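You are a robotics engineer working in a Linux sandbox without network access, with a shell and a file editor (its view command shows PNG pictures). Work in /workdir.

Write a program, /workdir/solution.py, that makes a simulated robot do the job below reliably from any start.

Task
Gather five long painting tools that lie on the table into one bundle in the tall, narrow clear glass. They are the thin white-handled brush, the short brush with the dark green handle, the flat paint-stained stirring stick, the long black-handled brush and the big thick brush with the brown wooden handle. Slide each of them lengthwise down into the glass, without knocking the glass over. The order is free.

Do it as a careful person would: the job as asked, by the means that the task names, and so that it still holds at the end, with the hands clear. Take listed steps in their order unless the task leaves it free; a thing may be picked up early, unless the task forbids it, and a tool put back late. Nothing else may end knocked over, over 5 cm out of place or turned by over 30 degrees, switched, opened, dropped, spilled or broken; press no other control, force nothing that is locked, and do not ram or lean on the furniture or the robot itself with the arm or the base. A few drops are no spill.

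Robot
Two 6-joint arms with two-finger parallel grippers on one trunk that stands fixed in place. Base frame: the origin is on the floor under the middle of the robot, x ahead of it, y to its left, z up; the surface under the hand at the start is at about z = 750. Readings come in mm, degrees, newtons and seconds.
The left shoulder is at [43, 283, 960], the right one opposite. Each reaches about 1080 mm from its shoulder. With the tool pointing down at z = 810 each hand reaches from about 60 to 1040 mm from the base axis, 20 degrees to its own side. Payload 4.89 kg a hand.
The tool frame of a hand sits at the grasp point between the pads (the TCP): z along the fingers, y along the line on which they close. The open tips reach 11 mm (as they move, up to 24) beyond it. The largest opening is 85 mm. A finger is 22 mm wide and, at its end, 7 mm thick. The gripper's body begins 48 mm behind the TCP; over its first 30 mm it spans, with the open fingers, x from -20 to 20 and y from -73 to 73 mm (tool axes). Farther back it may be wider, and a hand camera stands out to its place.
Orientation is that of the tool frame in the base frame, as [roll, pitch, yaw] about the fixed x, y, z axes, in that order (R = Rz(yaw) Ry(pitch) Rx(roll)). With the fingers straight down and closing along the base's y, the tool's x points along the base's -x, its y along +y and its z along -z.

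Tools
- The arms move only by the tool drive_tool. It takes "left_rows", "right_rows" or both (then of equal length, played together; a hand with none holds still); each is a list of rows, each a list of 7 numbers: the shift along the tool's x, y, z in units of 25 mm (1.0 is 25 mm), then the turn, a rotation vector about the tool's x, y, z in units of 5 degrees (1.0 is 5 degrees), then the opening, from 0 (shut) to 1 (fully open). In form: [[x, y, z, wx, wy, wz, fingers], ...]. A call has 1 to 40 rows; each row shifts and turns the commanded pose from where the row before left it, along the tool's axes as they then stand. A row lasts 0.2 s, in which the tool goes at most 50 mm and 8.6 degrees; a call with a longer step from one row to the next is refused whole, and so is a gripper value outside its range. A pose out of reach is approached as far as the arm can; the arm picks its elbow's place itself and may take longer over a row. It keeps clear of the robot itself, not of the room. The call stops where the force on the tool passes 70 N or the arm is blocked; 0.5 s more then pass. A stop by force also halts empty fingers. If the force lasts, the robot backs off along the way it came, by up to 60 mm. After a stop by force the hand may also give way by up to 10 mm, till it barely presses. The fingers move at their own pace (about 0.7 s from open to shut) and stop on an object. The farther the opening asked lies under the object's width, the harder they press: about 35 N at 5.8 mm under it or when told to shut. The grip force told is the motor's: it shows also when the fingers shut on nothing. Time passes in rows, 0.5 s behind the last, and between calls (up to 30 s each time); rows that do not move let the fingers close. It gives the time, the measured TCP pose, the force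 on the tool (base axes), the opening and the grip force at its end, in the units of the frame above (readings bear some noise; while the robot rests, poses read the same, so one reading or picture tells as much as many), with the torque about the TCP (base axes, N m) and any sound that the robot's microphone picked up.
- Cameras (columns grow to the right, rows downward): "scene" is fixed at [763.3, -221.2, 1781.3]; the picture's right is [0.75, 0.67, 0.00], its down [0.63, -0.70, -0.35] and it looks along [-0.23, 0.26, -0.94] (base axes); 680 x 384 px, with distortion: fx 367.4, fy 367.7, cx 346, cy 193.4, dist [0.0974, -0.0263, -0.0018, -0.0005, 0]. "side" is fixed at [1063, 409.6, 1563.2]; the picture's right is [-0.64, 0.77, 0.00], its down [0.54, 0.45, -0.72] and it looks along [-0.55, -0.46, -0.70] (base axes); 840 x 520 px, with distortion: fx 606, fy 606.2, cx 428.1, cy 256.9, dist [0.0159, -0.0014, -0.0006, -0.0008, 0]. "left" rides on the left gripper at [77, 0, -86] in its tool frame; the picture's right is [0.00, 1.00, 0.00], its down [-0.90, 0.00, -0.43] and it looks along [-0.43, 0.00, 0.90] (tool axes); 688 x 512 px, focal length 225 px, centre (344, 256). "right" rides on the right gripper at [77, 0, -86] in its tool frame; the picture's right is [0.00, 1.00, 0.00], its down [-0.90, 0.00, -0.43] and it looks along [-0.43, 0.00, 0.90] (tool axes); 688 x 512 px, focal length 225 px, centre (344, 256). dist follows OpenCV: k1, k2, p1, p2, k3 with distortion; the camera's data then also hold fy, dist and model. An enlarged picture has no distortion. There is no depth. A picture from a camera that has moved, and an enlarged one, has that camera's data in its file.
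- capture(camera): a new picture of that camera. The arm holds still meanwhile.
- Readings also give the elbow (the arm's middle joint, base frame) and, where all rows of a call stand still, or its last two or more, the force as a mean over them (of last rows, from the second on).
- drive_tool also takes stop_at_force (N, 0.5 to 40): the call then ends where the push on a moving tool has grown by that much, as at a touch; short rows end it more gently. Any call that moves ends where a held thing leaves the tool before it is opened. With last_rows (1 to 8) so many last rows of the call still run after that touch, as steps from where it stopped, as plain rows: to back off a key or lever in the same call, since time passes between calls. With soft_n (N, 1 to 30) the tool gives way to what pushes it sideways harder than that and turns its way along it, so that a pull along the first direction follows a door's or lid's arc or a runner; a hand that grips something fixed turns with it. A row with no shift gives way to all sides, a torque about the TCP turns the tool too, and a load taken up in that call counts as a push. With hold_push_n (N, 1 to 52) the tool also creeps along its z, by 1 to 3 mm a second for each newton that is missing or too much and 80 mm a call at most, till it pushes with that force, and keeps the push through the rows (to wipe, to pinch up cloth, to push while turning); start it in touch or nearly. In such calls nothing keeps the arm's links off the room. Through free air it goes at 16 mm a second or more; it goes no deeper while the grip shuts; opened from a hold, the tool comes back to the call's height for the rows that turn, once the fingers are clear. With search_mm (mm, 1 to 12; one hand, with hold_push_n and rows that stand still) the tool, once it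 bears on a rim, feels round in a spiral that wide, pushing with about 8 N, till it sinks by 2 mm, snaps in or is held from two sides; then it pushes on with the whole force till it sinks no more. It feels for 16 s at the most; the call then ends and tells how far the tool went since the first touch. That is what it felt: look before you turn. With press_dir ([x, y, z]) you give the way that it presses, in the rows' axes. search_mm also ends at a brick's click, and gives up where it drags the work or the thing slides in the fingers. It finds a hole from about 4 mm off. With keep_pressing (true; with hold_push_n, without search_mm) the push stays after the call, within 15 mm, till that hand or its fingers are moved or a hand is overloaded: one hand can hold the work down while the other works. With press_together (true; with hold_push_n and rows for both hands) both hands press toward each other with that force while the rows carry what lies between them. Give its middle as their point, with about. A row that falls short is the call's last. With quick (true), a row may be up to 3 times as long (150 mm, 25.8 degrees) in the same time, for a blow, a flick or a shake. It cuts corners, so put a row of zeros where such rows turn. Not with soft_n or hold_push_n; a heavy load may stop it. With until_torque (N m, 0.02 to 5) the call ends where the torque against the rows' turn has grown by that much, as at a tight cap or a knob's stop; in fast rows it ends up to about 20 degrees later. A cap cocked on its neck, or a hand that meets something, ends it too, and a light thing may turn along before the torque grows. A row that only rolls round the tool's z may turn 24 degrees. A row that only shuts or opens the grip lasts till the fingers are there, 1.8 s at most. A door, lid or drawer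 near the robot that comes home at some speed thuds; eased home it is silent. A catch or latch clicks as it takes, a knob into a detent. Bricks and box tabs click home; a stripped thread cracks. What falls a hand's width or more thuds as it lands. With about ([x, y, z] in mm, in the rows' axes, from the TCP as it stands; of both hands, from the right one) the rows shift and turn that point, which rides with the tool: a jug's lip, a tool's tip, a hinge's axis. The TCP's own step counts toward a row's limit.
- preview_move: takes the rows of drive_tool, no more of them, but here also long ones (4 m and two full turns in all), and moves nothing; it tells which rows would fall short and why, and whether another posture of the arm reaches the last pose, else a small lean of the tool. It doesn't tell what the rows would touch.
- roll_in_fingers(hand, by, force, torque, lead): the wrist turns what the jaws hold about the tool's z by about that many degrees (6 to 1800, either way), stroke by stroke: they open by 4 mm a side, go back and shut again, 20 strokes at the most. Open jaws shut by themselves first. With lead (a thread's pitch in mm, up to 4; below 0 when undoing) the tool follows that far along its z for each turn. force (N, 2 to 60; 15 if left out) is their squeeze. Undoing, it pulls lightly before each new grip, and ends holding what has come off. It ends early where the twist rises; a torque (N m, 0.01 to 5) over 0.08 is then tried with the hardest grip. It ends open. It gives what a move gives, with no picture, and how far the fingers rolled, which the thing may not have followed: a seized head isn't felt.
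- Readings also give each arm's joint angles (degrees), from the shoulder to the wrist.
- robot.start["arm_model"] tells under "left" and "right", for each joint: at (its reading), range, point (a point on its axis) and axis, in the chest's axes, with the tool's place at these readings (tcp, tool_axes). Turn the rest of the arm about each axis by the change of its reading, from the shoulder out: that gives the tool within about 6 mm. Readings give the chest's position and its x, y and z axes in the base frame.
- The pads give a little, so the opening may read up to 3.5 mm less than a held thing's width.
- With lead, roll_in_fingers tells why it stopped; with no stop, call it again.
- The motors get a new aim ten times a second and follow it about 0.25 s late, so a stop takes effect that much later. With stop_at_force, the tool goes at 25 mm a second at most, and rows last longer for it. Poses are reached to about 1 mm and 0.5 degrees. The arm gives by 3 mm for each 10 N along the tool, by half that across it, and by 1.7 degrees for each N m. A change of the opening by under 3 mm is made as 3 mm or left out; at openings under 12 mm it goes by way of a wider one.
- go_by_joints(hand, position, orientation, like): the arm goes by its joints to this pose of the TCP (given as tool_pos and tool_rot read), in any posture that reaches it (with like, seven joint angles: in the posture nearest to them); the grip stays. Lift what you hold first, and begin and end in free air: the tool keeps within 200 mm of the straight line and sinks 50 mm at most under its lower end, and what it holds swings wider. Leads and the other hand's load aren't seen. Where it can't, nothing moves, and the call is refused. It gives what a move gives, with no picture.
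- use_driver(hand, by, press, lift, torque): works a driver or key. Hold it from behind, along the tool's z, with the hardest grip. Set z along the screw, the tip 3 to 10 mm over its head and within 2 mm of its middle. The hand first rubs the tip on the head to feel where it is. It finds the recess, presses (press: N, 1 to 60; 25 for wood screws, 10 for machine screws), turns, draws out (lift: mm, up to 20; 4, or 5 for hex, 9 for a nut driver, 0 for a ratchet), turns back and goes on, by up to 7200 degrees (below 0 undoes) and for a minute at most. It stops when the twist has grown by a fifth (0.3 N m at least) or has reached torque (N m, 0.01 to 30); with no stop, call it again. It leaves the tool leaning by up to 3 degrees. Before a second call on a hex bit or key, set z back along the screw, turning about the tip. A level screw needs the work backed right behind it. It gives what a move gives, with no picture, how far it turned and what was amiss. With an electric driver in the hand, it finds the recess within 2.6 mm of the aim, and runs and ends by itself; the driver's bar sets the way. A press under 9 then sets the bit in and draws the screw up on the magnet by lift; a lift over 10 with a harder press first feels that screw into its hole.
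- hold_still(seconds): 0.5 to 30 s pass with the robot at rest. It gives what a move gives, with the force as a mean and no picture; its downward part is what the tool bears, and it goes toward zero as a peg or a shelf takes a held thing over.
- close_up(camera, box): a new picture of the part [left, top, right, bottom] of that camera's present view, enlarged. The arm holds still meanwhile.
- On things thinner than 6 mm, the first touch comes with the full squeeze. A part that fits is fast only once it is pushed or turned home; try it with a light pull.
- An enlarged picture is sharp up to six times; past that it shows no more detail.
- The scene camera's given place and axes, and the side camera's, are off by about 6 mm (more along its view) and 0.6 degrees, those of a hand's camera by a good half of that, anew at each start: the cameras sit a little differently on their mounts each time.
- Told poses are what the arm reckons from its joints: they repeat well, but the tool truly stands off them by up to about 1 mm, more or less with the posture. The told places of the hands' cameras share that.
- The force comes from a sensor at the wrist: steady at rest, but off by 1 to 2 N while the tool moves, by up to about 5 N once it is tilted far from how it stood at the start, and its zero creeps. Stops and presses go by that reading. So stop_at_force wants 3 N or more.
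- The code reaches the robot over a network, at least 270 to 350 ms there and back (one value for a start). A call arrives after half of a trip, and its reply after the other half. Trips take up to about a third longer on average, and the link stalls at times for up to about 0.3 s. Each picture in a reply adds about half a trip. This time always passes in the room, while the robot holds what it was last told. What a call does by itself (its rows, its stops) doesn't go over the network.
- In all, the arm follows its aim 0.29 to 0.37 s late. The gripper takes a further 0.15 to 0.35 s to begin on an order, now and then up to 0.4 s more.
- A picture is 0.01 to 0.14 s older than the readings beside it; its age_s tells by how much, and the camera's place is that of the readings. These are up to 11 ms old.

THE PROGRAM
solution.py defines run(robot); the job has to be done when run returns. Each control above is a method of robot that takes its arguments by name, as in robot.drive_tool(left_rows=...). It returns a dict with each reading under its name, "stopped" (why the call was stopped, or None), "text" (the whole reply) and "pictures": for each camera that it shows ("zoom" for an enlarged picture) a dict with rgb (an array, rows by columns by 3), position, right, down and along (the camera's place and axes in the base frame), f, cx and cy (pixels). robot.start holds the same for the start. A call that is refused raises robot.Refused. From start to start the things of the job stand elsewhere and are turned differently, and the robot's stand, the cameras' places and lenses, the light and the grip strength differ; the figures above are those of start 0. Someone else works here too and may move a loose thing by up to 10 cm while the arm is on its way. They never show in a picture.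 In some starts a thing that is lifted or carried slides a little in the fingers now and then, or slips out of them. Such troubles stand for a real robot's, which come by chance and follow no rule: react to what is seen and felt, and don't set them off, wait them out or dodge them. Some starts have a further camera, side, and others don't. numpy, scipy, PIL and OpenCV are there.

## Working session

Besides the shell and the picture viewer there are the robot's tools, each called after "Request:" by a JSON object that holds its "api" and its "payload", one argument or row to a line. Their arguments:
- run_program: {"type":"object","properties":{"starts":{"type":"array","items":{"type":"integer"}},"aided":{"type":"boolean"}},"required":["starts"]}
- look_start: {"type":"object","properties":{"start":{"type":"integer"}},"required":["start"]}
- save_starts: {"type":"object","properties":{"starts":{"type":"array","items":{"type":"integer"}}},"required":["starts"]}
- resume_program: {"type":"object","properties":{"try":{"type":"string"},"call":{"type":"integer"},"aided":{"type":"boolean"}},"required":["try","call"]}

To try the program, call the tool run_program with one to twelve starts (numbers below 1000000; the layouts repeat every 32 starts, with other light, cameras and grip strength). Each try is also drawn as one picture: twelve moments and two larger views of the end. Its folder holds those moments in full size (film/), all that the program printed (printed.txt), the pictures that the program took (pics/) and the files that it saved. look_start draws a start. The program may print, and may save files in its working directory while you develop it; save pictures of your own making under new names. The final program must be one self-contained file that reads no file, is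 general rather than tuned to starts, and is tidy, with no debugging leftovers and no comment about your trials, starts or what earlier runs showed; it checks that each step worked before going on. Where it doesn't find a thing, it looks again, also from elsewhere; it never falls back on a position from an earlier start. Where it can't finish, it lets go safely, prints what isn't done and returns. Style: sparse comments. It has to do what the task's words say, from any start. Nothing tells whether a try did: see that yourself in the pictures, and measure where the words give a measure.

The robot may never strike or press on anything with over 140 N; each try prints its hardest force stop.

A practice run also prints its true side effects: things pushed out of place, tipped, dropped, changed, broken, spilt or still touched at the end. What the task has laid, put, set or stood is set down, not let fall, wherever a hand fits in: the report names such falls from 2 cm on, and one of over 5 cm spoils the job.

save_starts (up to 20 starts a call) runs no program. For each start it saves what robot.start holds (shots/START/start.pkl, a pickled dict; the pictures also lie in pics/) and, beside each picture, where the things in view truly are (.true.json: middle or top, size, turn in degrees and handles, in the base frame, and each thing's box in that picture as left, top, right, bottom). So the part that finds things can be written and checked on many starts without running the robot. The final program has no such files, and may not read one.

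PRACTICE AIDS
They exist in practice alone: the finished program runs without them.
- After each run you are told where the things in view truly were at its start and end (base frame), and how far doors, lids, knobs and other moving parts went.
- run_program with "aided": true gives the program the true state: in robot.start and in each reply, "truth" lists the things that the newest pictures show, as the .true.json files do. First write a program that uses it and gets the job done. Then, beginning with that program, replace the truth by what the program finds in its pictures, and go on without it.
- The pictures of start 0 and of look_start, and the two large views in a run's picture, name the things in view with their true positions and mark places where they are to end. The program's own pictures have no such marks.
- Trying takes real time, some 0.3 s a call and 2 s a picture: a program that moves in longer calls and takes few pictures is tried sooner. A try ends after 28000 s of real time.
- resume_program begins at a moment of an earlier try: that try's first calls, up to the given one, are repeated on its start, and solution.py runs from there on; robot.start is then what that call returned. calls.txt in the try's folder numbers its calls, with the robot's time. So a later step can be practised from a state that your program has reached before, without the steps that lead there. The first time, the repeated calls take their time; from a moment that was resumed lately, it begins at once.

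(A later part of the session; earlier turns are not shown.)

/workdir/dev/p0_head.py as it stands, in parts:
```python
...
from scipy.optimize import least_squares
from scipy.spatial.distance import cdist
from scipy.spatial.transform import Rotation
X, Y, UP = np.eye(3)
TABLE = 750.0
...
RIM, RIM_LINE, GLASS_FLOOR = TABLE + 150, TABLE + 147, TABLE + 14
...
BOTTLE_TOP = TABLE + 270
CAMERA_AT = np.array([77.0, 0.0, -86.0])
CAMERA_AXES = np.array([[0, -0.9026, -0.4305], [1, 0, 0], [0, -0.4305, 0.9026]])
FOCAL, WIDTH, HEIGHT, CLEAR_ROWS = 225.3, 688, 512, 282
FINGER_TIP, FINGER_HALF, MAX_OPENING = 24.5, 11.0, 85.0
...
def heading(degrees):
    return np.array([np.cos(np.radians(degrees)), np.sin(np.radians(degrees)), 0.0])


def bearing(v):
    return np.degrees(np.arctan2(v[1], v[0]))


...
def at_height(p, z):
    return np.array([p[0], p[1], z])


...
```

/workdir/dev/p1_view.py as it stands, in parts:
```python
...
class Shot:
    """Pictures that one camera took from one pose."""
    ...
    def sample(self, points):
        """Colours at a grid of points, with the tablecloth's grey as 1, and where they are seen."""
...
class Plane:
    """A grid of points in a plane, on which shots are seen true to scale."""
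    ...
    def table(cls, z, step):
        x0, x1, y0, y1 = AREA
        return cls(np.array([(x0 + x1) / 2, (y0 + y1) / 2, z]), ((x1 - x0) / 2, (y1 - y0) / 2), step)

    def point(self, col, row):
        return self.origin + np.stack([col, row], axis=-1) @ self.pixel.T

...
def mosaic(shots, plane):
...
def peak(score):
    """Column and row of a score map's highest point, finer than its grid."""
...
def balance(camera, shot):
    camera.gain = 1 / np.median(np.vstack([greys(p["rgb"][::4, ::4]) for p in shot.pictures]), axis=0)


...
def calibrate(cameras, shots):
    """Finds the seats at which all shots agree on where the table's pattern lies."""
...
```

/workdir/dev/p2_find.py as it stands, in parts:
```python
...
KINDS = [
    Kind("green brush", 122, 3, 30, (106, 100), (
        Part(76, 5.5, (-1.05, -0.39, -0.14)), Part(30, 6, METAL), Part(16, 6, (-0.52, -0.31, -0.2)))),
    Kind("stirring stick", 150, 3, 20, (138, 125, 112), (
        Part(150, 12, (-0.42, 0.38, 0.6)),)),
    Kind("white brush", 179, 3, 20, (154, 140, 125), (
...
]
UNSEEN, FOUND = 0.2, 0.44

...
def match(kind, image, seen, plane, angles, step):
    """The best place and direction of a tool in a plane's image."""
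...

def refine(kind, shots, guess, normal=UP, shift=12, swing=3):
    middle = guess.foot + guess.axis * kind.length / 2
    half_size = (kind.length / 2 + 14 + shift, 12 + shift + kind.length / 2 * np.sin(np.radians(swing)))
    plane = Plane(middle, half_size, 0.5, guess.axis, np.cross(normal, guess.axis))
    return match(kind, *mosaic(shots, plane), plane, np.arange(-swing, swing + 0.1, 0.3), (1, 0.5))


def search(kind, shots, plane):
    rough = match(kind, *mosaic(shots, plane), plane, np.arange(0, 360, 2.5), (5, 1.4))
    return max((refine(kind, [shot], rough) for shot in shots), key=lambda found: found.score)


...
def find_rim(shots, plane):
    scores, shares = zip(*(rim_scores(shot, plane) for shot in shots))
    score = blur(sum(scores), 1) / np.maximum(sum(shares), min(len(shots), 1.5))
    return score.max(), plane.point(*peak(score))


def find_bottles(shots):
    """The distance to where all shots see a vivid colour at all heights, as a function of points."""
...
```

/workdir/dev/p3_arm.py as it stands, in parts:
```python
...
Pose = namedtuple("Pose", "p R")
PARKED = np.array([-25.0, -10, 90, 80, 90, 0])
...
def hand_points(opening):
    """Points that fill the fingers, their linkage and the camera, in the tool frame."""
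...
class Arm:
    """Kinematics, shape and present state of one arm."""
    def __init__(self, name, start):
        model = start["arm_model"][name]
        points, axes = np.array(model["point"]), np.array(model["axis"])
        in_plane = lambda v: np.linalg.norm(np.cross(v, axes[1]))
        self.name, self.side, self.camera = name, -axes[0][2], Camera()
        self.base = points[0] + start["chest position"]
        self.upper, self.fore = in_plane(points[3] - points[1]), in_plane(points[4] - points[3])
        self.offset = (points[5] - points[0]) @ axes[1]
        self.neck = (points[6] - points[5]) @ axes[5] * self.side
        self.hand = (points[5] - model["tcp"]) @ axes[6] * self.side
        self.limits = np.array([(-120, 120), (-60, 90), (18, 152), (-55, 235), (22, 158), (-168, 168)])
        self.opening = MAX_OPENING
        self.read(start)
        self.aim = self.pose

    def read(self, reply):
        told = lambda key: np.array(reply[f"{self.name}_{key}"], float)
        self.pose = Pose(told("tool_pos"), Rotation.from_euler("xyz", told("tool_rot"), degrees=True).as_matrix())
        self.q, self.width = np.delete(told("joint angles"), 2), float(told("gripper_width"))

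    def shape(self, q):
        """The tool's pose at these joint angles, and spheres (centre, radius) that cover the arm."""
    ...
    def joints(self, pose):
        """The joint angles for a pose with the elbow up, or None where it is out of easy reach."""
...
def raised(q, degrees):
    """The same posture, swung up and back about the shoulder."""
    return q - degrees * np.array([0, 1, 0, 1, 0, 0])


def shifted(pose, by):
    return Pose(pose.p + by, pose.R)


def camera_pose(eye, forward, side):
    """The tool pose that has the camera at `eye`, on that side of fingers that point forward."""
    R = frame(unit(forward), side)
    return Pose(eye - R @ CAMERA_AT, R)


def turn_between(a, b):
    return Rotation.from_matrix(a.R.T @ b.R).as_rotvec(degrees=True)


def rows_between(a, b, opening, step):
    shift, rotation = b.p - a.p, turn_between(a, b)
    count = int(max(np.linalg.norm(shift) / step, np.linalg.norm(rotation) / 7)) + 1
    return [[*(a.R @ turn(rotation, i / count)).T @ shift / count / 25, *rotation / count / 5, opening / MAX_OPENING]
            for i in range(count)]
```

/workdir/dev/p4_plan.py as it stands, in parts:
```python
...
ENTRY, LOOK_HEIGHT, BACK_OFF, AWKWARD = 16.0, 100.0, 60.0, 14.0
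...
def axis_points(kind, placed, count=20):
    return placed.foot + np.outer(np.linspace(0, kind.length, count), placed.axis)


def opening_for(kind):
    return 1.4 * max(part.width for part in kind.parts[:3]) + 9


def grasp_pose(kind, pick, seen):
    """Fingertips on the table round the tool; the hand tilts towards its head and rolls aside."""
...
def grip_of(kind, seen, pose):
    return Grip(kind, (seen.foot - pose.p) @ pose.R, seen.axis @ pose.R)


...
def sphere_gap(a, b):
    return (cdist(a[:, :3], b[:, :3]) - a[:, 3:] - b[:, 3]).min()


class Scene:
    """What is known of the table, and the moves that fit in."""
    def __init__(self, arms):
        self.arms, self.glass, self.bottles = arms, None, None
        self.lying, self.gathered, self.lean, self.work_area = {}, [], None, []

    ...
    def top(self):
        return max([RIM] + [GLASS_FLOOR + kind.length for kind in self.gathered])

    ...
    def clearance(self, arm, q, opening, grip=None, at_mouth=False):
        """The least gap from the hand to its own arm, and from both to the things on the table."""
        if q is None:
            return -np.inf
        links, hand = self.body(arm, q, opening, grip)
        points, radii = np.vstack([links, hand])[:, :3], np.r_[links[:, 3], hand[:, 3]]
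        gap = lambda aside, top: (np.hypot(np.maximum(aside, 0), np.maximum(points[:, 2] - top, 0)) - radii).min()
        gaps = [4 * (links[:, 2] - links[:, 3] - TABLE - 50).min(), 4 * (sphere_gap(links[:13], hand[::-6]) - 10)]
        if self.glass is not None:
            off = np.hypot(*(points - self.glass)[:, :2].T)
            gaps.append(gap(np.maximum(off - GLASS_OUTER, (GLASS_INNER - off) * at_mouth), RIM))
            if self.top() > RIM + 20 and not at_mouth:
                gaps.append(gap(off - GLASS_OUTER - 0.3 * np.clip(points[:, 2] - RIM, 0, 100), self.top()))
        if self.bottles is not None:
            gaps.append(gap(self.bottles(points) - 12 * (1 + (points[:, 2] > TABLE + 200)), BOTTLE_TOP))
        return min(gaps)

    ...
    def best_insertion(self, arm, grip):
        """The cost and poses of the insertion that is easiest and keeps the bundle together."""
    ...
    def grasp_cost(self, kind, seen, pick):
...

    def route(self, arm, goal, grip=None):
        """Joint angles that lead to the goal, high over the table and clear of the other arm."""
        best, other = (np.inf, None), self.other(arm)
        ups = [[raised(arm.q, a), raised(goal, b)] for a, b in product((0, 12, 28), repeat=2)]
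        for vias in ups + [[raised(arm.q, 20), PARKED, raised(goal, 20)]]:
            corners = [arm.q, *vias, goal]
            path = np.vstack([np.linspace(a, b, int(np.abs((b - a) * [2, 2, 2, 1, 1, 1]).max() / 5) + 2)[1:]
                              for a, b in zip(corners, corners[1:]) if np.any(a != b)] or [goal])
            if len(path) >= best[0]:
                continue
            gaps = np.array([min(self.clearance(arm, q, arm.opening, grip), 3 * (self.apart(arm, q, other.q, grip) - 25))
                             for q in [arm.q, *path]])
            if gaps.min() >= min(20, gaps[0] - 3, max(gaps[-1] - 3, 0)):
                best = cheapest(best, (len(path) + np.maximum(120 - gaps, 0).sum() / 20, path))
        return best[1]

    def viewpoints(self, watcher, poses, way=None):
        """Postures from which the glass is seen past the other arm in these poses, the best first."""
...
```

```bash
cd /workdir/dev; python - <<'E'
s=open('p4_plan.py').read()
s=s.replace("self.arms, self.glass, self.bottles = arms, None, None","self.arms, self.glass = arms, None\n        self.bottles = lambda points: np.zeros(len(points))")
s=s.replace('''        if self.bottles is not None:
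            gaps.append(gap(self.bottles(points) - 12 * (1 + (points[:, 2] > TABLE + 200)), BOTTLE_TOP))
''','')
s=s.replace('''        gaps = [4 * (links[:, 2] - links[:, 3] - TABLE - 50).min(), 4 * (sphere_gap(links[:13], hand[::-6]) - 10)]
''','''        gaps = [4 * (links[:, 2] - links[:, 3] - TABLE - 50).min(), 4 * (sphere_gap(links[:13], hand[::-6]) - 10),
                gap(self.bottles(points) - 12 * (1 + (points[:, 2] > TABLE + 200)), BOTTLE_TOP)]
''')
s=s.replace("def route(self, arm, goal, grip=None):","def route(self, arm, goal):").replace("best, other = (np.inf, None), self.other(arm)","best, other, grip = (np.inf, None), self.other(arm), arm.grip")
open('p4_plan.py','w').write(s)
s=open('p3_arm.py').read()
s=s.replace("self.opening = MAX_OPENING\n","self.opening, self.grip = MAX_OPENING, None\n")
open('p3_arm.py','w').write(s)
s=open('p2_find.py').read()
s=s.replace("def refine(kind, shots, guess, normal=UP, shift=12, swing=3):","def refine(kind, view, guess, normal=UP, shift=10, swing=3):").replace("*mosaic(shots, plane), plane, np.arange(-swing","*view(plane.points()), plane, np.arange(-swing").replace("refine(kind, [shot], rough)","refine(kind, shot.sample, rough)")
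s=s.replace("    return score.max(), plane.point(*peak(score))\n","    return at_height(plane.point(*peak(score)), RIM) if score.max() > RIM_FOUND else None\n").replace("UNSEEN, FOUND = 0.2, 0.44","UNSEEN, FOUND, HELD_FOUND, RIM_FOUND = 0.2, 0.44, 0.33, 0.33")
s+='''

def find_held(shot, pose, grip, hand):
    """The tool in the plane between the fingers; `hand` are the points that may hide it."""
    (p, R), kind = pose, grip.kind
    hiding = shot.rays(p + hand @ R.T)
    hiding = cKDTree(hiding / np.linalg.norm(hiding, axis=1, keepdims=True))

    def view(points):
        image, seen = shot.sample(points)
        rays = shot.rays(points)
        reach = np.linalg.norm(rays, axis=2, keepdims=True)
        return image, seen & np.isinf(hiding.query(rays / reach, distance_upper_bound=5 / np.median(reach))[0])

    axis = R @ grip.axis
    plane = Plane(p + R @ grip.foot + axis * kind.length / 2, (kind.length / 2 + 70, 0.6 * kind.length), 0.8,
                  axis, np.cross(R[:, 1], axis))
    rough = match(kind, *view(plane.points()), plane, np.arange(-50, 51, 2), (3, 1))
    return refine(kind, view, rough, R[:, 1])
'''
open('p2_find.py','w').write(s)
s=open('p0_head.py').read()
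s=s.replace("from scipy.spatial.distance","from scipy.spatial import cKDTree\nfrom scipy.spatial.distance")
open('p0_head.py','w').write(s)
E
cat > p5_job.py <<'E'


# ---------------------------------------------------------------- the job

TILES = [(left, top, left + 229, top + 170) for left in (117, 342) for top in (0, 110)]
SURVEY_SHIFTS = [(0, 0), (-100, 90), (90, -50)]
ATTEMPTS = 8


class Trouble(Exception):
    """A step did not work."""


class Job:
    def __init__(self, robot):
        self.robot = robot
        self.arms = [Arm(name, robot.start) for name in ("left", "right")]
        self.scene = Scene(self.arms)

    # ---- moving

    def drive(self, arm, poses, opening=None, step=40, rest=1, **options):
        """Moves the hand through the poses and tells whether it arrived."""
        arm.opening = arm.opening if opening is None else opening
        stops = [arm.aim, *poses]
        rows = [row for a, b in zip(stops, stops[1:]) for row in rows_between(a, b, arm.opening, step)]
        rows = np.array(rows + [[0] * 6 + [arm.opening / MAX_OPENING]] * rest, float).tolist()
        for first in range(0, len(rows), 40):
            reply = self.robot.drive_tool(**{f"{arm.name}_rows": rows[first:first + 40]}, **options)
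            arm.read(reply)
            if reply["stopped"]:
                break
        arrived = (not reply["stopped"] and np.linalg.norm(arm.pose.p - stops[-1].p) < 5
                   and np.linalg.norm(turn_between(arm.pose, stops[-1])) < 2.5)
        arm.aim = stops[-1] if arrived else arm.pose
        if arm.grip and arm.width < 2.5:
            kind, arm.grip = arm.grip.kind, None
            raise Trouble(f"the {kind.name} slipped out of the fingers")
        return arrived

    def travel(self, arm, goal, opening=None):
        if opening is None and np.abs(goal - arm.q).max() < 1.5:
            return
        path, other = self.scene.route(arm, goal), self.scene.other(arm)
        if path is None and (aside := self.scene.route(other, PARKED)) is not None:
            self.drive(other, [other.shape(q)[0] for q in aside])
            path = self.scene.route(arm, goal)
        if path is None or not self.drive(arm, [arm.shape(q)[0] for q in path], opening):
            raise Trouble(f"the {arm.name} arm found no free way")

    def rise(self, arm):
        """Lifts the hand straight up, as far as it reaches, out of the things on the table."""
        low = arm.aim.p[2] + min(0, arm.aim.R[2] @ arm.grip.foot if arm.grip else 0)
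        for height in np.arange(self.scene.top() + 60 - low, 0, -30):
            if arm.joints(shifted(arm.aim, height * UP)) is not None:
                self.drive(arm, [shifted(arm.aim, height * UP)])
                return

    # ---- looking

    def zoom(self, arm, boxes):
        return Shot(arm.camera, [self.robot.close_up(camera=arm.name, box=[int(n) for n in box])["pictures"]["zoom"]
                                 for box in boxes])

    def look(self, arm, points):
        """An enlarged picture of the part of the hand camera's view that holds these points."""
        p, R = arm.pose
        rays = (points - p - R @ CAMERA_AT) @ R @ CAMERA_AXES
        pixels = FOCAL * rays[:, :2] / np.maximum(rays[:, 2:], 1) + (WIDTH / 2, HEIGHT / 2)
        low, high = np.clip([pixels.min(axis=0) - 10, pixels.max(axis=0) + 10], 0, (WIDTH, CLEAR_ROWS))
        size = max(0.2, *(high - low) / (WIDTH, HEIGHT)) * np.array([WIDTH, HEIGHT])
        corner = np.clip((low + high - size) / 2, 0, (WIDTH, HEIGHT) - size)
        return self.zoom(arm, [(*corner, *corner + size)])

    def shoot(self, arm, eye, forward, side, boxes):
        self.travel(arm, arm.joints(camera_pose(np.array(eye), forward, side)))
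        return self.zoom(arm, boxes)

    def overview(self, arm, dx=0, dy=0):
        return self.shoot(arm, (590 + dx, 70 + (130 + dy) * arm.side, 1300), -UP, -arm.side * Y, TILES)

    def first_survey(self):
        shots, overviews = [], []
        for arm in self.arms:
            y = 70 + 130 * arm.side
            shots += [Shot(arm.camera, [self.robot.start["pictures"][arm.name]]),
                      self.shoot(arm, (570, y + 60 * arm.side, 1170), -UP, heading(180 - 60 * arm.side),
                                 [(159, 5, 529, 280)]),
                      self.shoot(arm, (630, y, 1250), 0.6 * X - UP, -X, [(104, 0, 584, 357)])]
            overviews.append(self.overview(arm))
            balance(arm.camera, overviews[-1])
        calibrate([arm.camera for arm in self.arms], shots + overviews)
        self.scene.bottles = find_bottles(shots + overviews)
        self.scene.glass = find_rim(shots + overviews, Plane.table(RIM_LINE, 1))
        self.note_lying(KINDS, overviews)

    def note_lying(self, kinds, shots):
        for kind in kinds:
            seen = search(kind, shots, Plane.table(TABLE + kind.height, 1))
            if seen.score > FOUND:
                self.scene.lying[kind] = seen
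                self.scene.work_area += list(axis_points(kind, seen, 2))

    def survey(self, shift):
        for arm in self.arms:
            self.travel(arm, PARKED)
        return [self.overview(arm, *shift) for arm in self.arms]

    def seek(self, kind):
        """Looks over the table from one place after another until the tool and the glass are found."""
        for shift in SURVEY_SHIFTS:
            if kind in self.scene.lying and self.scene.glass is not None:
                break
            shots = self.survey(shift)
            rim = find_rim(shots, Plane.table(RIM_LINE, 1))
            self.scene.glass = self.scene.glass if rim is None else rim
            if kind not in self.scene.lying:
                self.note_lying([kind], shots)
        return kind in self.scene.lying and self.scene.glass is not None

    def post_watcher(self, arm, poses, way=None, skip=0):
        watcher = self.scene.other(arm)
        goals = self.scene.viewpoints(watcher, poses, way)
        goals = goals[skip:] + goals[:skip]
        if not goals:
            raise Trouble("there is no place to watch the glass from")
        self.travel(watcher, next((q for q in goals[:4] if self.scene.route(watcher, q) is not None), goals[0]))

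    def watch(self, arm, poses, way=None):
        """Measures the glass, and the tool in this arm's hand, with the other arm's camera."""
        scene, watcher = self.scene, self.scene.other(arm)
        for skip in (0, 3, 5):
            self.post_watcher(arm, poses, way, skip)
            around = Plane(at_height(scene.glass, RIM_LINE), (150 + 25 * skip,) * 2, 1)
            points = [scene.glass + (130 + 25 * skip) * heading(a) for a in range(0, 360, 45)]
            if way is not None and arm.grip:
                points += list(arm.pose.p + axis_points(arm.grip.kind, arm.grip, 2) @ arm.pose.R.T)
            shot = self.look(watcher, np.array(points))
            rim = find_rim([shot], around)
            if rim is not None:
                scene.glass = rim
                if way is None or not arm.grip or self.measure_grip(arm, shot):
                    return
        if rim is None:
            raise Trouble("the glass is not to be seen")

    def measure_grip(self, arm, shot):
        seen = find_held(shot, arm.pose, arm.grip, hand_points(round(arm.width)))
        grip = grip_of(arm.grip.kind, seen, arm.pose)
        between_pads = np.linalg.norm(axis_points(grip.kind, grip, 100) - (0, 0, 14), axis=1).min() < 18
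        if seen.score > HELD_FOUND and between_pads:
            arm.grip = grip
        return arm.grip is grip

    def look_again(self, arm, kind, seen):
        """The tool as the hand that hovers over it sees it now."""
        near = refine(kind, self.look(arm, axis_points(kind, seen)).sample, seen)
        if near.score > FOUND and np.linalg.norm(near.foot - seen.foot) < 8:
            return near
        around = Plane(seen.foot + seen.axis * kind.length / 2, (kind.length / 2 + 130,) * 2, 1)
        found = search(kind, [self.look(arm, around.points()[::40, ::40].reshape(-1, 3))], around)
        return found if found.score > FOUND else None

    # ---- handling

    def approach(self, arm, pose, opening=None):
        """Brings the hand over a pose on the table, after a look at where the glass stands."""
        hover = shifted(pose, LOOK_HEIGHT * UP)
        goal = arm.joints(hover)
        high = next(q for q in (raised(goal, a) for a in range(0, 90, 4))
                    if arm.shape(q)[0].p[2] > self.scene.top() + 70)
        poses = [pose, hover, arm.shape(high)[0]]
        self.post_watcher(arm, poses)
        self.travel(arm, high, opening)
        self.watch(arm, poses)
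        if min(self.scene.clearance(arm, arm.joints(p), arm.opening) for p in poses) < 3:
            raise Trouble("the glass stands in the way")
        self.travel(arm, goal)

    def touch_down(self, arm, pose):
        self.drive(arm, [shifted(pose, LOOK_HEIGHT * UP), shifted(pose, 18 * UP)], rest=0)
        self.drive(arm, [shifted(pose, -3 * UP)], step=1.5, rest=0, stop_at_force=3)
        self.drive(arm, [Pose(at_height(pose.p, max(arm.pose.p[2], pose.p[2] - 3) + 0.7), pose.R)])

    def take(self, kind, plan):
        scene, pick, arm = self.scene, plan.pick, plan.pick.arm
        self.approach(arm, grasp_pose(kind, pick, plan.seen), opening_for(kind))
        seen = self.look_again(arm, kind, plan.seen)
        if seen is None:
            del scene.lying[kind]
            raise Trouble(f"the {kind.name} is no longer in its place")
        scene.lying[kind] = seen
        if np.linalg.norm(seen.foot - plan.seen.foot) > 8 and (
                seen.axis @ plan.seen.axis < 0.99 or np.linalg.norm(seen.foot - plan.seen.foot) > 25
                or scene.grasp_cost(kind, seen, pick) == np.inf):
            raise Trouble(f"the {kind.name} has been moved")
        pose = grasp_pose(kind, pick, seen)
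        self.touch_down(arm, pose)
        self.drive(arm, [], opening=0, rest=5)
        if not 2.5 < arm.width < opening_for(kind) - 5:
            raise Trouble(f"the fingers missed the {kind.name}")
        arm.grip = grip_of(kind, scene.lying.pop(kind), pose)
        self.drive(arm, [shifted(arm.aim, 20 * UP)], step=8, rest=0)
        self.drive(arm, [shifted(pose, LOOK_HEIGHT * UP)], step=25)

    def lay_down(self, pick, spot):
        arm, kind = pick.arm, pick.arm.grip.kind
        pose = grasp_pose(kind, pick, spot)
        self.approach(arm, pose)
        self.touch_down(arm, pose)
        self.let_go(arm)
        self.scene.lying[kind] = spot
        self.drive(arm, [shifted(pose, LOOK_HEIGHT * UP)], step=25)

    def let_go(self, arm):
        kind, arm.grip = arm.grip.kind, None
        self.drive(arm, [], opening=opening_for(kind), rest=6)

    def line_up(self, arm):
        """Lowers the foot into the mouth in stages, each after a fresh look."""
        scene, insertion, stage = self.scene, None, 0
        for _ in range(12):
            if insertion is None:
                self.rise(arm) if stage else None
                insertion, stage = scene.best_insertion(arm, arm.grip)[1], 0
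                if insertion is None:
                    break
                self.post_watcher(arm, insertion[1:], insertion.way)
                self.travel(arm, arm.joints(insertion.above))
            self.watch(arm, insertion[1:], insertion.way)
            foot = arm.pose.p + arm.pose.R @ arm.grip.foot
            miss = np.hypot(*(foot - scene.glass + ENTRY * heading(insertion.way))[:2])
            insertion = scene.insertion(arm, arm.grip, insertion.way) if miss < (40, 20, 10)[stage] else None
            if insertion is None:
                continue
            if stage == 2:
                return insertion
            poses = insertion[1 + stage:3 + stage - (stage == 1 and miss > 4)]
            stage += len(poses) - 1
            if not self.drive(arm, poses, step=20, stop_at_force=4):
                insertion, stage = None, 1
        raise Trouble(f"the {arm.grip.kind.name} could not be lined up with the glass")

    def insert(self, arm):
        scene, kind = self.scene, arm.grip.kind
        insertion = self.line_up(arm)
        self.drive(arm, [insertion.inside, insertion.seated], step=4, rest=0, stop_at_force=4)
        self.let_go(arm)
        scene.gathered.append(kind)
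        scene.lean = insertion.way
        self.drive(arm, [shifted(arm.aim, -BACK_OFF * arm.aim.R[:, 2])], step=12, rest=0)
        self.rise(arm)
        self.watch(arm, [arm.aim])

    def recover(self, plan):
        """Frees the hands: lays back what one still holds, and lifts them off the table."""
        for arm in self.arms:
            if arm.grip:
                self.rise(arm)
                self.lay_down(plan.pick, plan.seen)
            elif arm.opening == 0:
                self.drive(arm, [], opening=18, rest=4)
            self.rise(arm)

    def gather(self, kind):
        tried, plan = [], None
        for _ in range(ATTEMPTS):
            try:
                if not self.seek(kind):
                    return
                plan = self.scene.plan(kind, tried)
                if plan.pick is None:
                    return
                self.take(kind, plan)
                if plan.spot:
                    self.lay_down(plan.pick, plan.spot)
                    continue
                self.insert(plan.pick.arm)
                return
            except Trouble as trouble:
                print(f"Trying again: {trouble}.")
                self.recover(plan)
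                if kind in self.scene.gathered:
                    return
                tried += [plan.pick] if plan else []


def run(robot):
    job = Job(robot)
    job.first_survey()
    for kind in KINDS:
        job.gather(kind)
    for arm in job.arms:
        job.travel(arm, PARKED)
    missing = [kind.name for kind in KINDS if kind not in job.scene.gathered]
    print(f"Not in the glass: {', '.join(missing)}." if missing else "All five tools stand in the glass.")
E
cat > shim.py <<'E'


# ==== dev shim
import time as _t, pickle as _pk
_run=run
_TN={'green brush':'green brush','stirring stick':'stirring stick','white brush':'white brush','black brush':'art brush','big wooden brush':'big wooden brush'}
def run(robot):
    np.set_printoptions(precision=1,suppress=True,linewidth=200)
    f=open('log.txt','w'); st={'t':0,'n':0,'pic':0,'truth':{}}
    def log(*a): print('%3d %6.1f'%(st['n'],st['t']),*a,file=f,flush=True)
    def note(r):
        for t in r.get('truth') or []:
            if t['name'] in (*_TN.values(),'tall glass'):
                o=st['truth'].get(t['name']); st['truth'][t['name']]=t
                if o is None or np.linalg.norm(np.subtract(o['centre'],t['centre']))>2 or o.get('tilt')!=t.get('tilt'): log('      TRUE',t['name'],t['centre'],'yaw',t.get('yaw'),'tilt',t.get('tilt'),t.get('foot_top_z'))
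    note(robot.start)
    class Rb:
        start=robot.start; Refused=robot.Refused
        def __getattr__(s,name):
            def call(**k):
                r=getattr(robot,name)(**k); st['n']+=1; st['t']=r.get('time_s',st['t'])
                if name=='drive_tool':
                    h='left' if 'left_rows' in k else 'right'
                    extra=[l for l in r['text'].split('\n') if l and not l.startswith(('left_','right_','chest','time'))]
                    log('    drive',h[0],len(k[h+'_rows']),r[h+'_tool_pos'],'w',r[h+'_gripper_width'],'F',r[h+'_ft_force'],r['stopped'] or '',extra or '')
                else: log('    '+name,k)
                note(r); return r
            return call
    G=globals()
    def wrap_(owner,name,show):
        fn=owner[name] if isinstance(owner,dict) else getattr(owner,name)
        def w(*a,**k):
            r=fn(*a,**k); m=show(r,*a,**k)
            if m is not None: log(name,m)
            return r
        owner.__setitem__(name,w) if isinstance(owner,dict) else setattr(owner,name,w)
    sg=lambda k,s:'%s %.2f c=%s az %.1f el %.1f'%(k.name,s.score,s.foot+s.axis*k.length/2,bearing(s.axis),np.degrees(np.arcsin(s.axis[2])))
    wrap_(G,'search',lambda r,k,*a:sg(k,r))
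    dump=[]
    def held(r,shot,pose,grip,hand):
        g=grip_of(grip.kind,r,pose)
        return sg(grip.kind,r)+' dfoot %s dang %.1f'%(g.foot-grip.foot,np.degrees(np.arcsin(np.cross(grip.axis,g.axis)[1])))
    wrap_(G,'find_held',held)
    wrap_(G,'find_rim',lambda r,*a:str(r))
    wrap_(G,'calibrate',lambda r,c,s:str([x.seat.round(2).tolist() for x in c])+str([x.gain.round(5).tolist() for x in c]))
    wrap_(Job,'look_again',lambda r,j,a,k,s:sg(k,r)+' d %s'%(r.foot-s.foot) if r else 'None')
    wrap_(Scene,'plan',lambda r,s,k,*a:'%s cost %.1f %s %s'%(k.name,r.cost,r.pick and (r.pick.arm.name,*map(int,r.pick[1:])),r.spot))
    wrap_(Job,'line_up',lambda r,j,a:'way %.0f foot %s'%(r.way,r.seated.p+r.seated.R@a.grip.foot))
    wrap_(Job,'drive',lambda r,j,a,p,*x,**k:None if r or not p else 'NOT ARRIVED %s'%(a.pose.p-p[-1].p))
    init=Trouble.__init__
    Trouble.__init__=lambda s,m:(init(s,m),log('TROUBLE',m))[0]
    t0=_t.process_time()
    try: _run(Rb())
    finally: log('cpu',round(_t.process_time()-t0))
E
cat > build.sh <<'E'
#!/bin/bash
cd /workdir/dev
cat p0_head.py p1_view.py p2_find.py p3_arm.py p4_plan.py p5_job.py > /workdir/solution.py
[ "$1" = dev ] && cat shim.py >> /workdir/solution.py
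python -c "import ast;ast.parse(open('/workdir/solution.py').read())"; wc -l /workdir/solution.py
E
chmod +x build.sh; ./build.sh dev
```

```text
1033 /workdir/solution.py
```

Request:
{"api": "run_program", "payload": {
  "starts": [0],
  "aided": true
}}

```text
start 0: the program ran to its end; ended at 976 s after 308 calls; force stops 0; side effects: none; picture: runs/008_start0/film.png
truly, at the start (base frame, mm): white brush middle [730.0, -176.0, 753.0], turned -21.0 degrees; tall glass middle [693.0, 91.0, 825.0], turned 68.0 degrees; green brush middle [720.0, -203.0, 753.0], turned -13.0 degrees; stirring stick middle [605.0, 248.0, 752.0], turned -168.0 degrees; art brush middle [465.0, 77.0, 755.0], turned 147.0 degrees; big wooden brush middle [614.0, -45.0, 756.0], turned -168.0 degrees; folded kitchen paper middle [437.0, -174.0, 761.0], its own corners [[478.0, -328.0, 751.0], [502.0, -54.0, 750.0], [362.0, -23.0, 750.0], [377.0, -289.0, 751.0]], 100% lying open; used kitchen paper middle [608.0, -277.0, 751.0], its own corners [[498.0, -338.0, 750.0], [703.0, -395.0, 750.0], [719.0, -195.0, 758.0], [531.0, -128.0, 750.0]], 100% lying open
truly, at the end (base frame, mm): white brush middle [705.0, 88.0, 851.0], turned -4.0 degrees; tall glass middle [693.0, 91.0, 825.0], turned 68.0 degrees; green brush middle [719.0, -207.0, 753.0], turned -13.0 degrees; stirring stick middle [706.0, 96.0, 838.0], turned 6.0 degrees; art brush middle [704.0, 104.0, 873.0], turned 26.0 degrees; big wooden brush middle [704.0, 90.0, 885.0], turned 6.0 degrees; foam paint roller middle [330.0, -627.0, 815.0], turned 92.0 degrees
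truly, parts that move: orange paint pump slides from 0 (shut) to 13 (open) mm: -0 at the start, -0 to -0 on the way, -0 at the end; green paint pump slides from 0 (shut) to 13 (open) mm: -0 at the start, -0 to -0 on the way, -0 at the end; yellow paint pump slides from 0 (shut) to 13 (open) mm: -0 at the start, -0 to -0 on the way, -0 at the end; red paint pump slides from 0 (shut) to 13 (open) mm: -0 at the start, -0 to -0 on the way, -0 at the end
Trying again: the fingers missed the green brush.
Trying again: the green brush is no longer in its place.
Trying again: the green brush is no longer in its place.
Trying again: the green brush is no longer in its place.
Trying again: the green brush is no longer in its place.
Trying again: the green brush is no longer in its place.
Trying again: the green brush is no longer in its place.
Trying again: the green brush is no longer in its place.
Trying again: the fingers missed the white brush.
Trying again: the white brush slipped out of the fingers.
Trying again: the big wooden brush slipped out of the fingers.
Not in the glass: green brush.
```

```bash
cd /workdir; ls runs/008_start0; grep -v "  drive\|close_up" runs/008_start0/log.txt | cut -c1-220 | head -150
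```

```text
calls.txt
film
film.png
log.txt
pics
printed.txt
solution.py
  0    0.0       TRUE white brush [730.0, -176.0, 753.0] yaw -21.0 tilt 0 [750.0, 756.0]
  0    0.0       TRUE tall glass [693.0, 91.0, 825.0] yaw 68.0 tilt 0 [750.0, 900.0]
  0    0.0       TRUE green brush [720.0, -203.0, 753.0] yaw -13.0 tilt 0 [750.0, 755.0]
  0    0.0       TRUE stirring stick [605.0, 248.0, 752.0] yaw -168.0 tilt 0 [750.0, 754.0]
  0    0.0       TRUE art brush [465.0, 77.0, 755.0] yaw 147.0 tilt 0 [750.0, 760.0]
  0    0.0       TRUE big wooden brush [614.0, -45.0, 756.0] yaw -168.0 tilt 0 [750.0, 762.0]
 18   30.4 calibrate [[3.53, -0.12, -2.97, 0.23, -0.36, 0.6], [1.91, 1.58, -5.23, 0.02, 0.15, -0.03]][[0.0082, 0.00813, 0.00787], [0.00862, 0.0087, 0.00847]]
 18   30.4 find_rim [693.9  91.3 900. ]
 18   30.4 search green brush 0.55 c=[ 721.5 -202.4  753. ] az -13.4 el 0.0
 18   30.4 search stirring stick 0.59 c=[604.7 250.  753. ] az -168.4 el -0.0
 18   30.4 search white brush 0.72 c=[ 731.9 -175.9  753. ] az -20.9 el 0.0
 18   30.4 search black brush 0.68 c=[465.8  77.5 755. ] az 146.9 el 0.0
 18   30.4 search big wooden brush 0.64 c=[615.2 -45.4 756. ] az -167.5 el -0.0
 18   30.4 plan green brush cost 5.6 ('right', 106, 20, 0, 1) None
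 21   72.5 find_rim [694.9  91.4 900. ]
 23   75.5 look_again green brush 0.48 c=[ 721.6 -203.6  753. ] az -14.0 el 0.0 d [ 0.2 -0.6  0. ]
 25   81.8 drive NOT ARRIVED [-0.3 -0.4  2.7]
 27   85.5       TRUE green brush [720.0, -204.0, 753.0] yaw -13.0 tilt 1 [750.0, 756.0]
 27   85.5 TROUBLE the fingers missed the green brush
 28   88.0       TRUE green brush [719.0, -207.0, 753.0] yaw -13.0 tilt 60 [749.0, 757.0]
 29   90.1 plan green brush cost 5.3 ('right', 106, 30, 0, 1) None
 31   97.4 find_rim [695.   91.4 900. ]
 34  100.2 search green brush 0.37 c=[ 720.6 -205.9  753. ] az -12.8 el 0.0
 34  100.2 look_again None
 34  100.2 TROUBLE the green brush is no longer in its place
 47  128.8 find_rim [693.5  91.2 900. ]
 47  128.8 search green brush 0.49 c=[ 721.2 -206.7  753. ] az -13.7 el 0.0
 47  128.8 plan green brush cost 5.4 ('right', 106, 30, 0, -1) None
 51  166.1 find_rim [694.9  91.3 900. ]
 54  168.8 search green brush 0.41 c=[ 719.  -208.2  753. ] az -14.3 el 0.0
 54  168.8 look_again None
 54  168.8 TROUBLE the green brush is no longer in its place
 67  198.8 find_rim [693.7  91.3 900. ]
 67  198.8 search green brush 0.50 c=[ 721.  -206.1  753. ] az -13.4 el 0.0
 67  198.8 plan green brush cost 6.0 ('right', 106, 30, 1, 1) None
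 70  229.6 find_rim [694.9  91.4 900. ]
 73  232.3 search green brush 0.37 c=[ 720.1 -207.2  753. ] az -14.0 el 0.0
 73  232.3 look_again None
 73  232.3 TROUBLE the green brush is no longer in its place
 86  260.6 find_rim [693.3  91.3 900. ]
 86  260.6 search green brush 0.48 c=[ 720.8 -206.1  753. ] az -13.4 el 0.0
 86  260.6 plan green brush cost 6.7 ('right', 100, 30, 1, 1) None
 89  290.8 find_rim [694.9  91.7 900. ]
 92  293.6 search green brush 0.34 c=[ 720.  -207.5  753. ] az -14.3 el 0.0
 92  293.6 look_again None
 92  293.6 TROUBLE the green brush is no longer in its place
105  321.8 find_rim [693.6  91.1 900. ]
105  321.8 search green brush 0.49 c=[ 720.8 -206.3  753. ] az -13.4 el 0.0
105  321.8 plan green brush cost 6.8 ('right', 106, 20, 1, 1) None
108  351.4 find_rim [695.3  91.4 900. ]
111  354.3 search green brush 0.42 c=[ 720.3 -207.5  753. ] az -14.3 el 0.0
111  354.3 look_again None
111  354.3 TROUBLE the green brush is no longer in its place
124  381.8 find_rim [693.6  91.3 900. ]
124  381.8 search green brush 0.48 c=[ 720.9 -206.1  753. ] az -13.7 el 0.0
124  381.8 plan green brush cost 6.9 ('right', 106, 20, 0, -1) None
128  422.7 find_rim [695.2  91.2 900. ]
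131  425.5 search green brush 0.43 c=[ 719.3 -208.   753. ] az -13.7 el 0.0
131  425.5 look_again None
131  425.5 TROUBLE the green brush is no longer in its place
144  455.3 find_rim [693.4  91.3 900. ]
144  455.3 search green brush 0.49 c=[ 721.1 -206.5  753. ] az -13.4 el 0.0
144  455.3 plan green brush cost 6.9 ('right', 106, 30, 0, 1) None
147  486.3 find_rim [695.4  91.4 900. ]
150  489.2 search green brush 0.37 c=[ 720.4 -206.2  753. ] az -13.1 el 0.0
150  489.2 look_again None
150  489.2 TROUBLE the green brush is no longer in its place
151  493.3 plan stirring stick cost 1.1 ('left', 138, 20, 0, 1) None
154  511.5 find_rim [695.6  92.  900. ]
156  515.1 look_again stirring stick 0.50 c=[605.9 249.3 753. ] az -168.7 el -0.0 d [ 1.4 -1.1  0. ]
158  521.2 drive NOT ARRIVED [ 0.2 -0.7  2.2]
161  526.6       TRUE stirring stick [605.0, 249.0, 772.0] yaw -169.0 tilt 0 [770.0, 774.0]
162  528.6       TRUE stirring stick [604.0, 248.0, 852.0] yaw -169.0 tilt 0 [850.0, 854.0]
163  538.7       TRUE stirring stick [668.0, 100.0, 1076.0] yaw 167.0 tilt 93 [1001.0, 1151.0]
164  540.5       TRUE stirring stick [684.0, 94.0, 1026.0] yaw 167.0 tilt 93 [951.0, 1101.0]
165  540.5 find_rim [695.6  92.  900. ]
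165  540.5 find_held stirring stick 0.43 c=[ 683.1   94.3 1021.6] az 166.5 el 85.7 dfoot [-0.4 -0.   9.4] dang -4.3
166  544.2       TRUE stirring stick [681.0, 95.0, 999.0] yaw -13.0 tilt 88 [924.0, 1074.0]
168  547.4 find_rim [694.5  93.1 900. ]
168  547.4 find_held stirring stick 0.40 c=[682.8  94.6 994.2] az -12.9 el 87.6 dfoot [ 0.5 -0.   0.3] dang 2.0
169  551.9       TRUE stirring stick [677.0, 97.0, 950.0] yaw 167.0 tilt 90 [875.0, 1025.0]
170  551.9 find_rim [694.5  93.2 900. ]
170  551.9 find_held stirring stick 0.41 c=[679.1  96.4 948.6] az 166.1 el 89.5 dfoot [-3.5 -0.  -0.4] dang -0.6
170  551.9 line_up way -14 foot [679.   96.9 782. ]
171  559.0       TRUE stirring stick [699.0, 92.0, 855.0] yaw -14.0 tilt 73 [783.0, 927.0]
172  561.6       TRUE stirring stick [706.0, 95.0, 838.0] yaw 0.0 tilt 79 [764.0, 912.0]
175  565.1 find_rim [694.4  93.3 900. ]
175  565.1 plan white brush cost 1.5 ('right', 154, 20, 0, 1) None
178  575.8 find_rim [695.   91.1 900. ]
180  578.7 look_again white brush 0.68 c=[ 731.5 -176.6  753. ] az -21.2 el 0.0 d [-0.3 -0.3  0. ]
182  585.4 drive NOT ARRIVED [ 1.8 -0.5  2.7]
184  589.4       TRUE white brush [731.0, -175.0, 753.0] yaw -21.0 tilt 11 [749.0, 757.0]
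184  589.4 TROUBLE the fingers missed the white brush
185  592.2       TRUE white brush [732.0, -171.0, 753.0] yaw -20.0 tilt 60 [749.0, 757.0]
186  594.4 plan white brush cost 2.5 ('right', 154, 20, 0, -1) None
188  605.0 find_rim [695.   91.1 900. ]
190  608.1 look_again white brush 0.58 c=[ 732.4 -171.6  753. ] az -19.7 el 0.0 d [0.1 2.9 0. ]
192  614.6 drive NOT ARRIVED [-0.4  0.6  2.8]
195  620.0       TRUE white brush [734.0, -172.0, 760.0] yaw -18.0 tilt 41 [750.0, 770.0]
195  620.0 TROUBLE the white brush slipped out of the fingers
196  622.1       TRUE white brush [733.0, -173.0, 753.0] yaw -18.0 tilt 60 [749.0, 757.0]
209  649.5 find_rim [693.5  91.4 900. ]
209  649.5 search white brush 0.70 c=[ 734.8 -172.7  753. ] az -18.1 el 0.0
209  649.5 plan white brush cost 2.5 ('right', 140, 20, 0, 1) None
212  673.3 find_rim [694.9  91.5 900. ]
214  676.3 look_again white brush 0.64 c=[ 734.4 -173.6  753. ] az -18.1 el 0.0 d [-0.4 -0.8  0. ]
216  682.9 drive NOT ARRIVED [-0.3 -0.1  2.8]
219  688.4       TRUE white brush [734.0, -173.0, 773.0] yaw -18.0 tilt 60 [769.0, 778.0]
220  690.4       TRUE white brush [733.0, -173.0, 853.0] yaw -18.0 tilt 60 [848.0, 857.0]
222  705.3       TRUE white brush [680.0, 90.0, 1052.0] yaw 118.0 tilt 89 [963.0, 1142.0]
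223  705.3 find_rim [692.2  89.9 900. ]
223  705.3 find_held white brush 0.47 c=[ 680.8   90.3 1050.8] az 162.3 el 89.7 dfoot [1.6 0.  3. ] dang -0.0
224  709.9       TRUE white brush [675.0, 88.0, 1011.0] yaw 117.0 tilt 89 [921.0, 1100.0]
225  709.9 find_rim [692.2  89.9 900. ]
225  709.9 find_held white brush 0.53 c=[ 675.3   88.3 1007.1] az 60.1 el 89.8 dfoot [1.8 0.  0.1] dang 0.3
226  714.7       TRUE white brush [675.0, 88.0, 963.0] yaw 119.0 tilt 89 [873.0, 1052.0]
227  714.7 find_rim [692.3  90.  900. ]
227  714.7 find_held white brush 0.54 c=[674.8  88.6 960.3] az 17.4 el 89.3 dfoot [-0.7  0.  -1.6] dang 0.6
227  714.7 line_up way 6 foot [676.4  88.2 774. ]
228  722.5       TRUE white brush [698.0, 91.0, 863.0] yaw 8.0 tilt 90 [775.0, 950.0]
229  725.1       TRUE white brush [702.0, 91.0, 852.0] yaw 6.0 tilt 90 [764.0, 940.0]
232  728.9 find_rim [692.1  89.9 900. ]
232  728.9 plan black brush cost 0.0 ('right', 180, 20, 0, 1) None
234  737.9 find_rim [692.1  89.9 900. ]
236  741.2 look_again black brush 0.58 c=[466.3  76.8 755. ] az 146.6 el 0.0 d [ 0.2 -1.3  0. ]
238  747.7 drive NOT ARRIVED [-0.9  0.   2.6]
241  753.0       TRUE art brush [465.0, 77.0, 775.0] yaw 147.0 tilt 0 [770.0, 780.0]
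242  755.0       TRUE art brush [466.0, 77.0, 855.0] yaw 147.0 tilt 0 [850.0, 859.0]
243  764.8       TRUE art brush [623.0, 56.0, 1186.0] yaw 81.0 tilt 85 [1074.0, 1297.0]
244  767.8       TRUE art brush [679.0, 88.0, 1107.0] yaw -177.0 tilt 91 [994.0, 1219.0]
245  767.8 find_rim [692.   89.9 900. ]
245  767.8 find_held black brush 0.61 c=[ 679.4   88.3 1105.4] az -170.7 el 87.9 dfoot [-2.2 -0.   6.1] dang -2.0
246  773.7       TRUE art brush [676.0, 88.0, 1034.0] yaw 18.0 tilt 89 [921.0, 1146.0]
247  773.7 find_rim [692.1  90.  900. ]
247  773.7 find_held black brush 0.61 c=[ 676.4   87.7 1032.4] az -173.5 el 89.7 dfoot [-0.3  0.   1. ] dang -0.3
248  778.9       TRUE art brush [676.0, 88.0, 984.0] yaw 16.0 tilt 89 [871.0, 1097.0]
249  778.9 find_rim [692.1  90.  900. ]
249  778.9 find_held black brush 0.59 c=[676.4  88.  983.5] az -173.5 el 89.7 dfoot [-0.7 -0.  -0.5] dang -0.0
249  778.9 line_up way 6 foot [676.2  88.2 774. ]
250  786.8       TRUE art brush [700.0, 91.0, 884.0] yaw 7.0 tilt 76 [774.0, 995.0]
251  789.6       TRUE art brush [699.0, 91.0, 874.0] yaw 7.0 tilt 77 [764.0, 985.0]
254  793.3 find_rim [691.9  90.  900. ]
254  793.3 plan big wooden brush cost 0.0 ('left', 200, 20, 0, 1) None
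258  810.9 find_rim [695.1  93.  900. ]
260  814.9 look_again big wooden brush 0.56 c=[615.3 -44.9 756. ] az -167.8 el -0.0 d [ 0.2 -0.2  0. ]
262  821.5 drive NOT ARRIVED [-2.5  1.4  2.3]
265  827.1       TRUE big wooden brush [614.0, -45.0, 775.0] yaw -168.0 tilt 0 [769.0, 781.0]
266  828.7       TRUE big wooden brush [607.0, -44.0, 756.0] yaw -169.0 tilt 0 [750.0, 762.0]
266  828.7 TROUBLE the big wooden brush slipped out of the fingers
281  864.3 find_rim [693.7  91.4 900. ]
```

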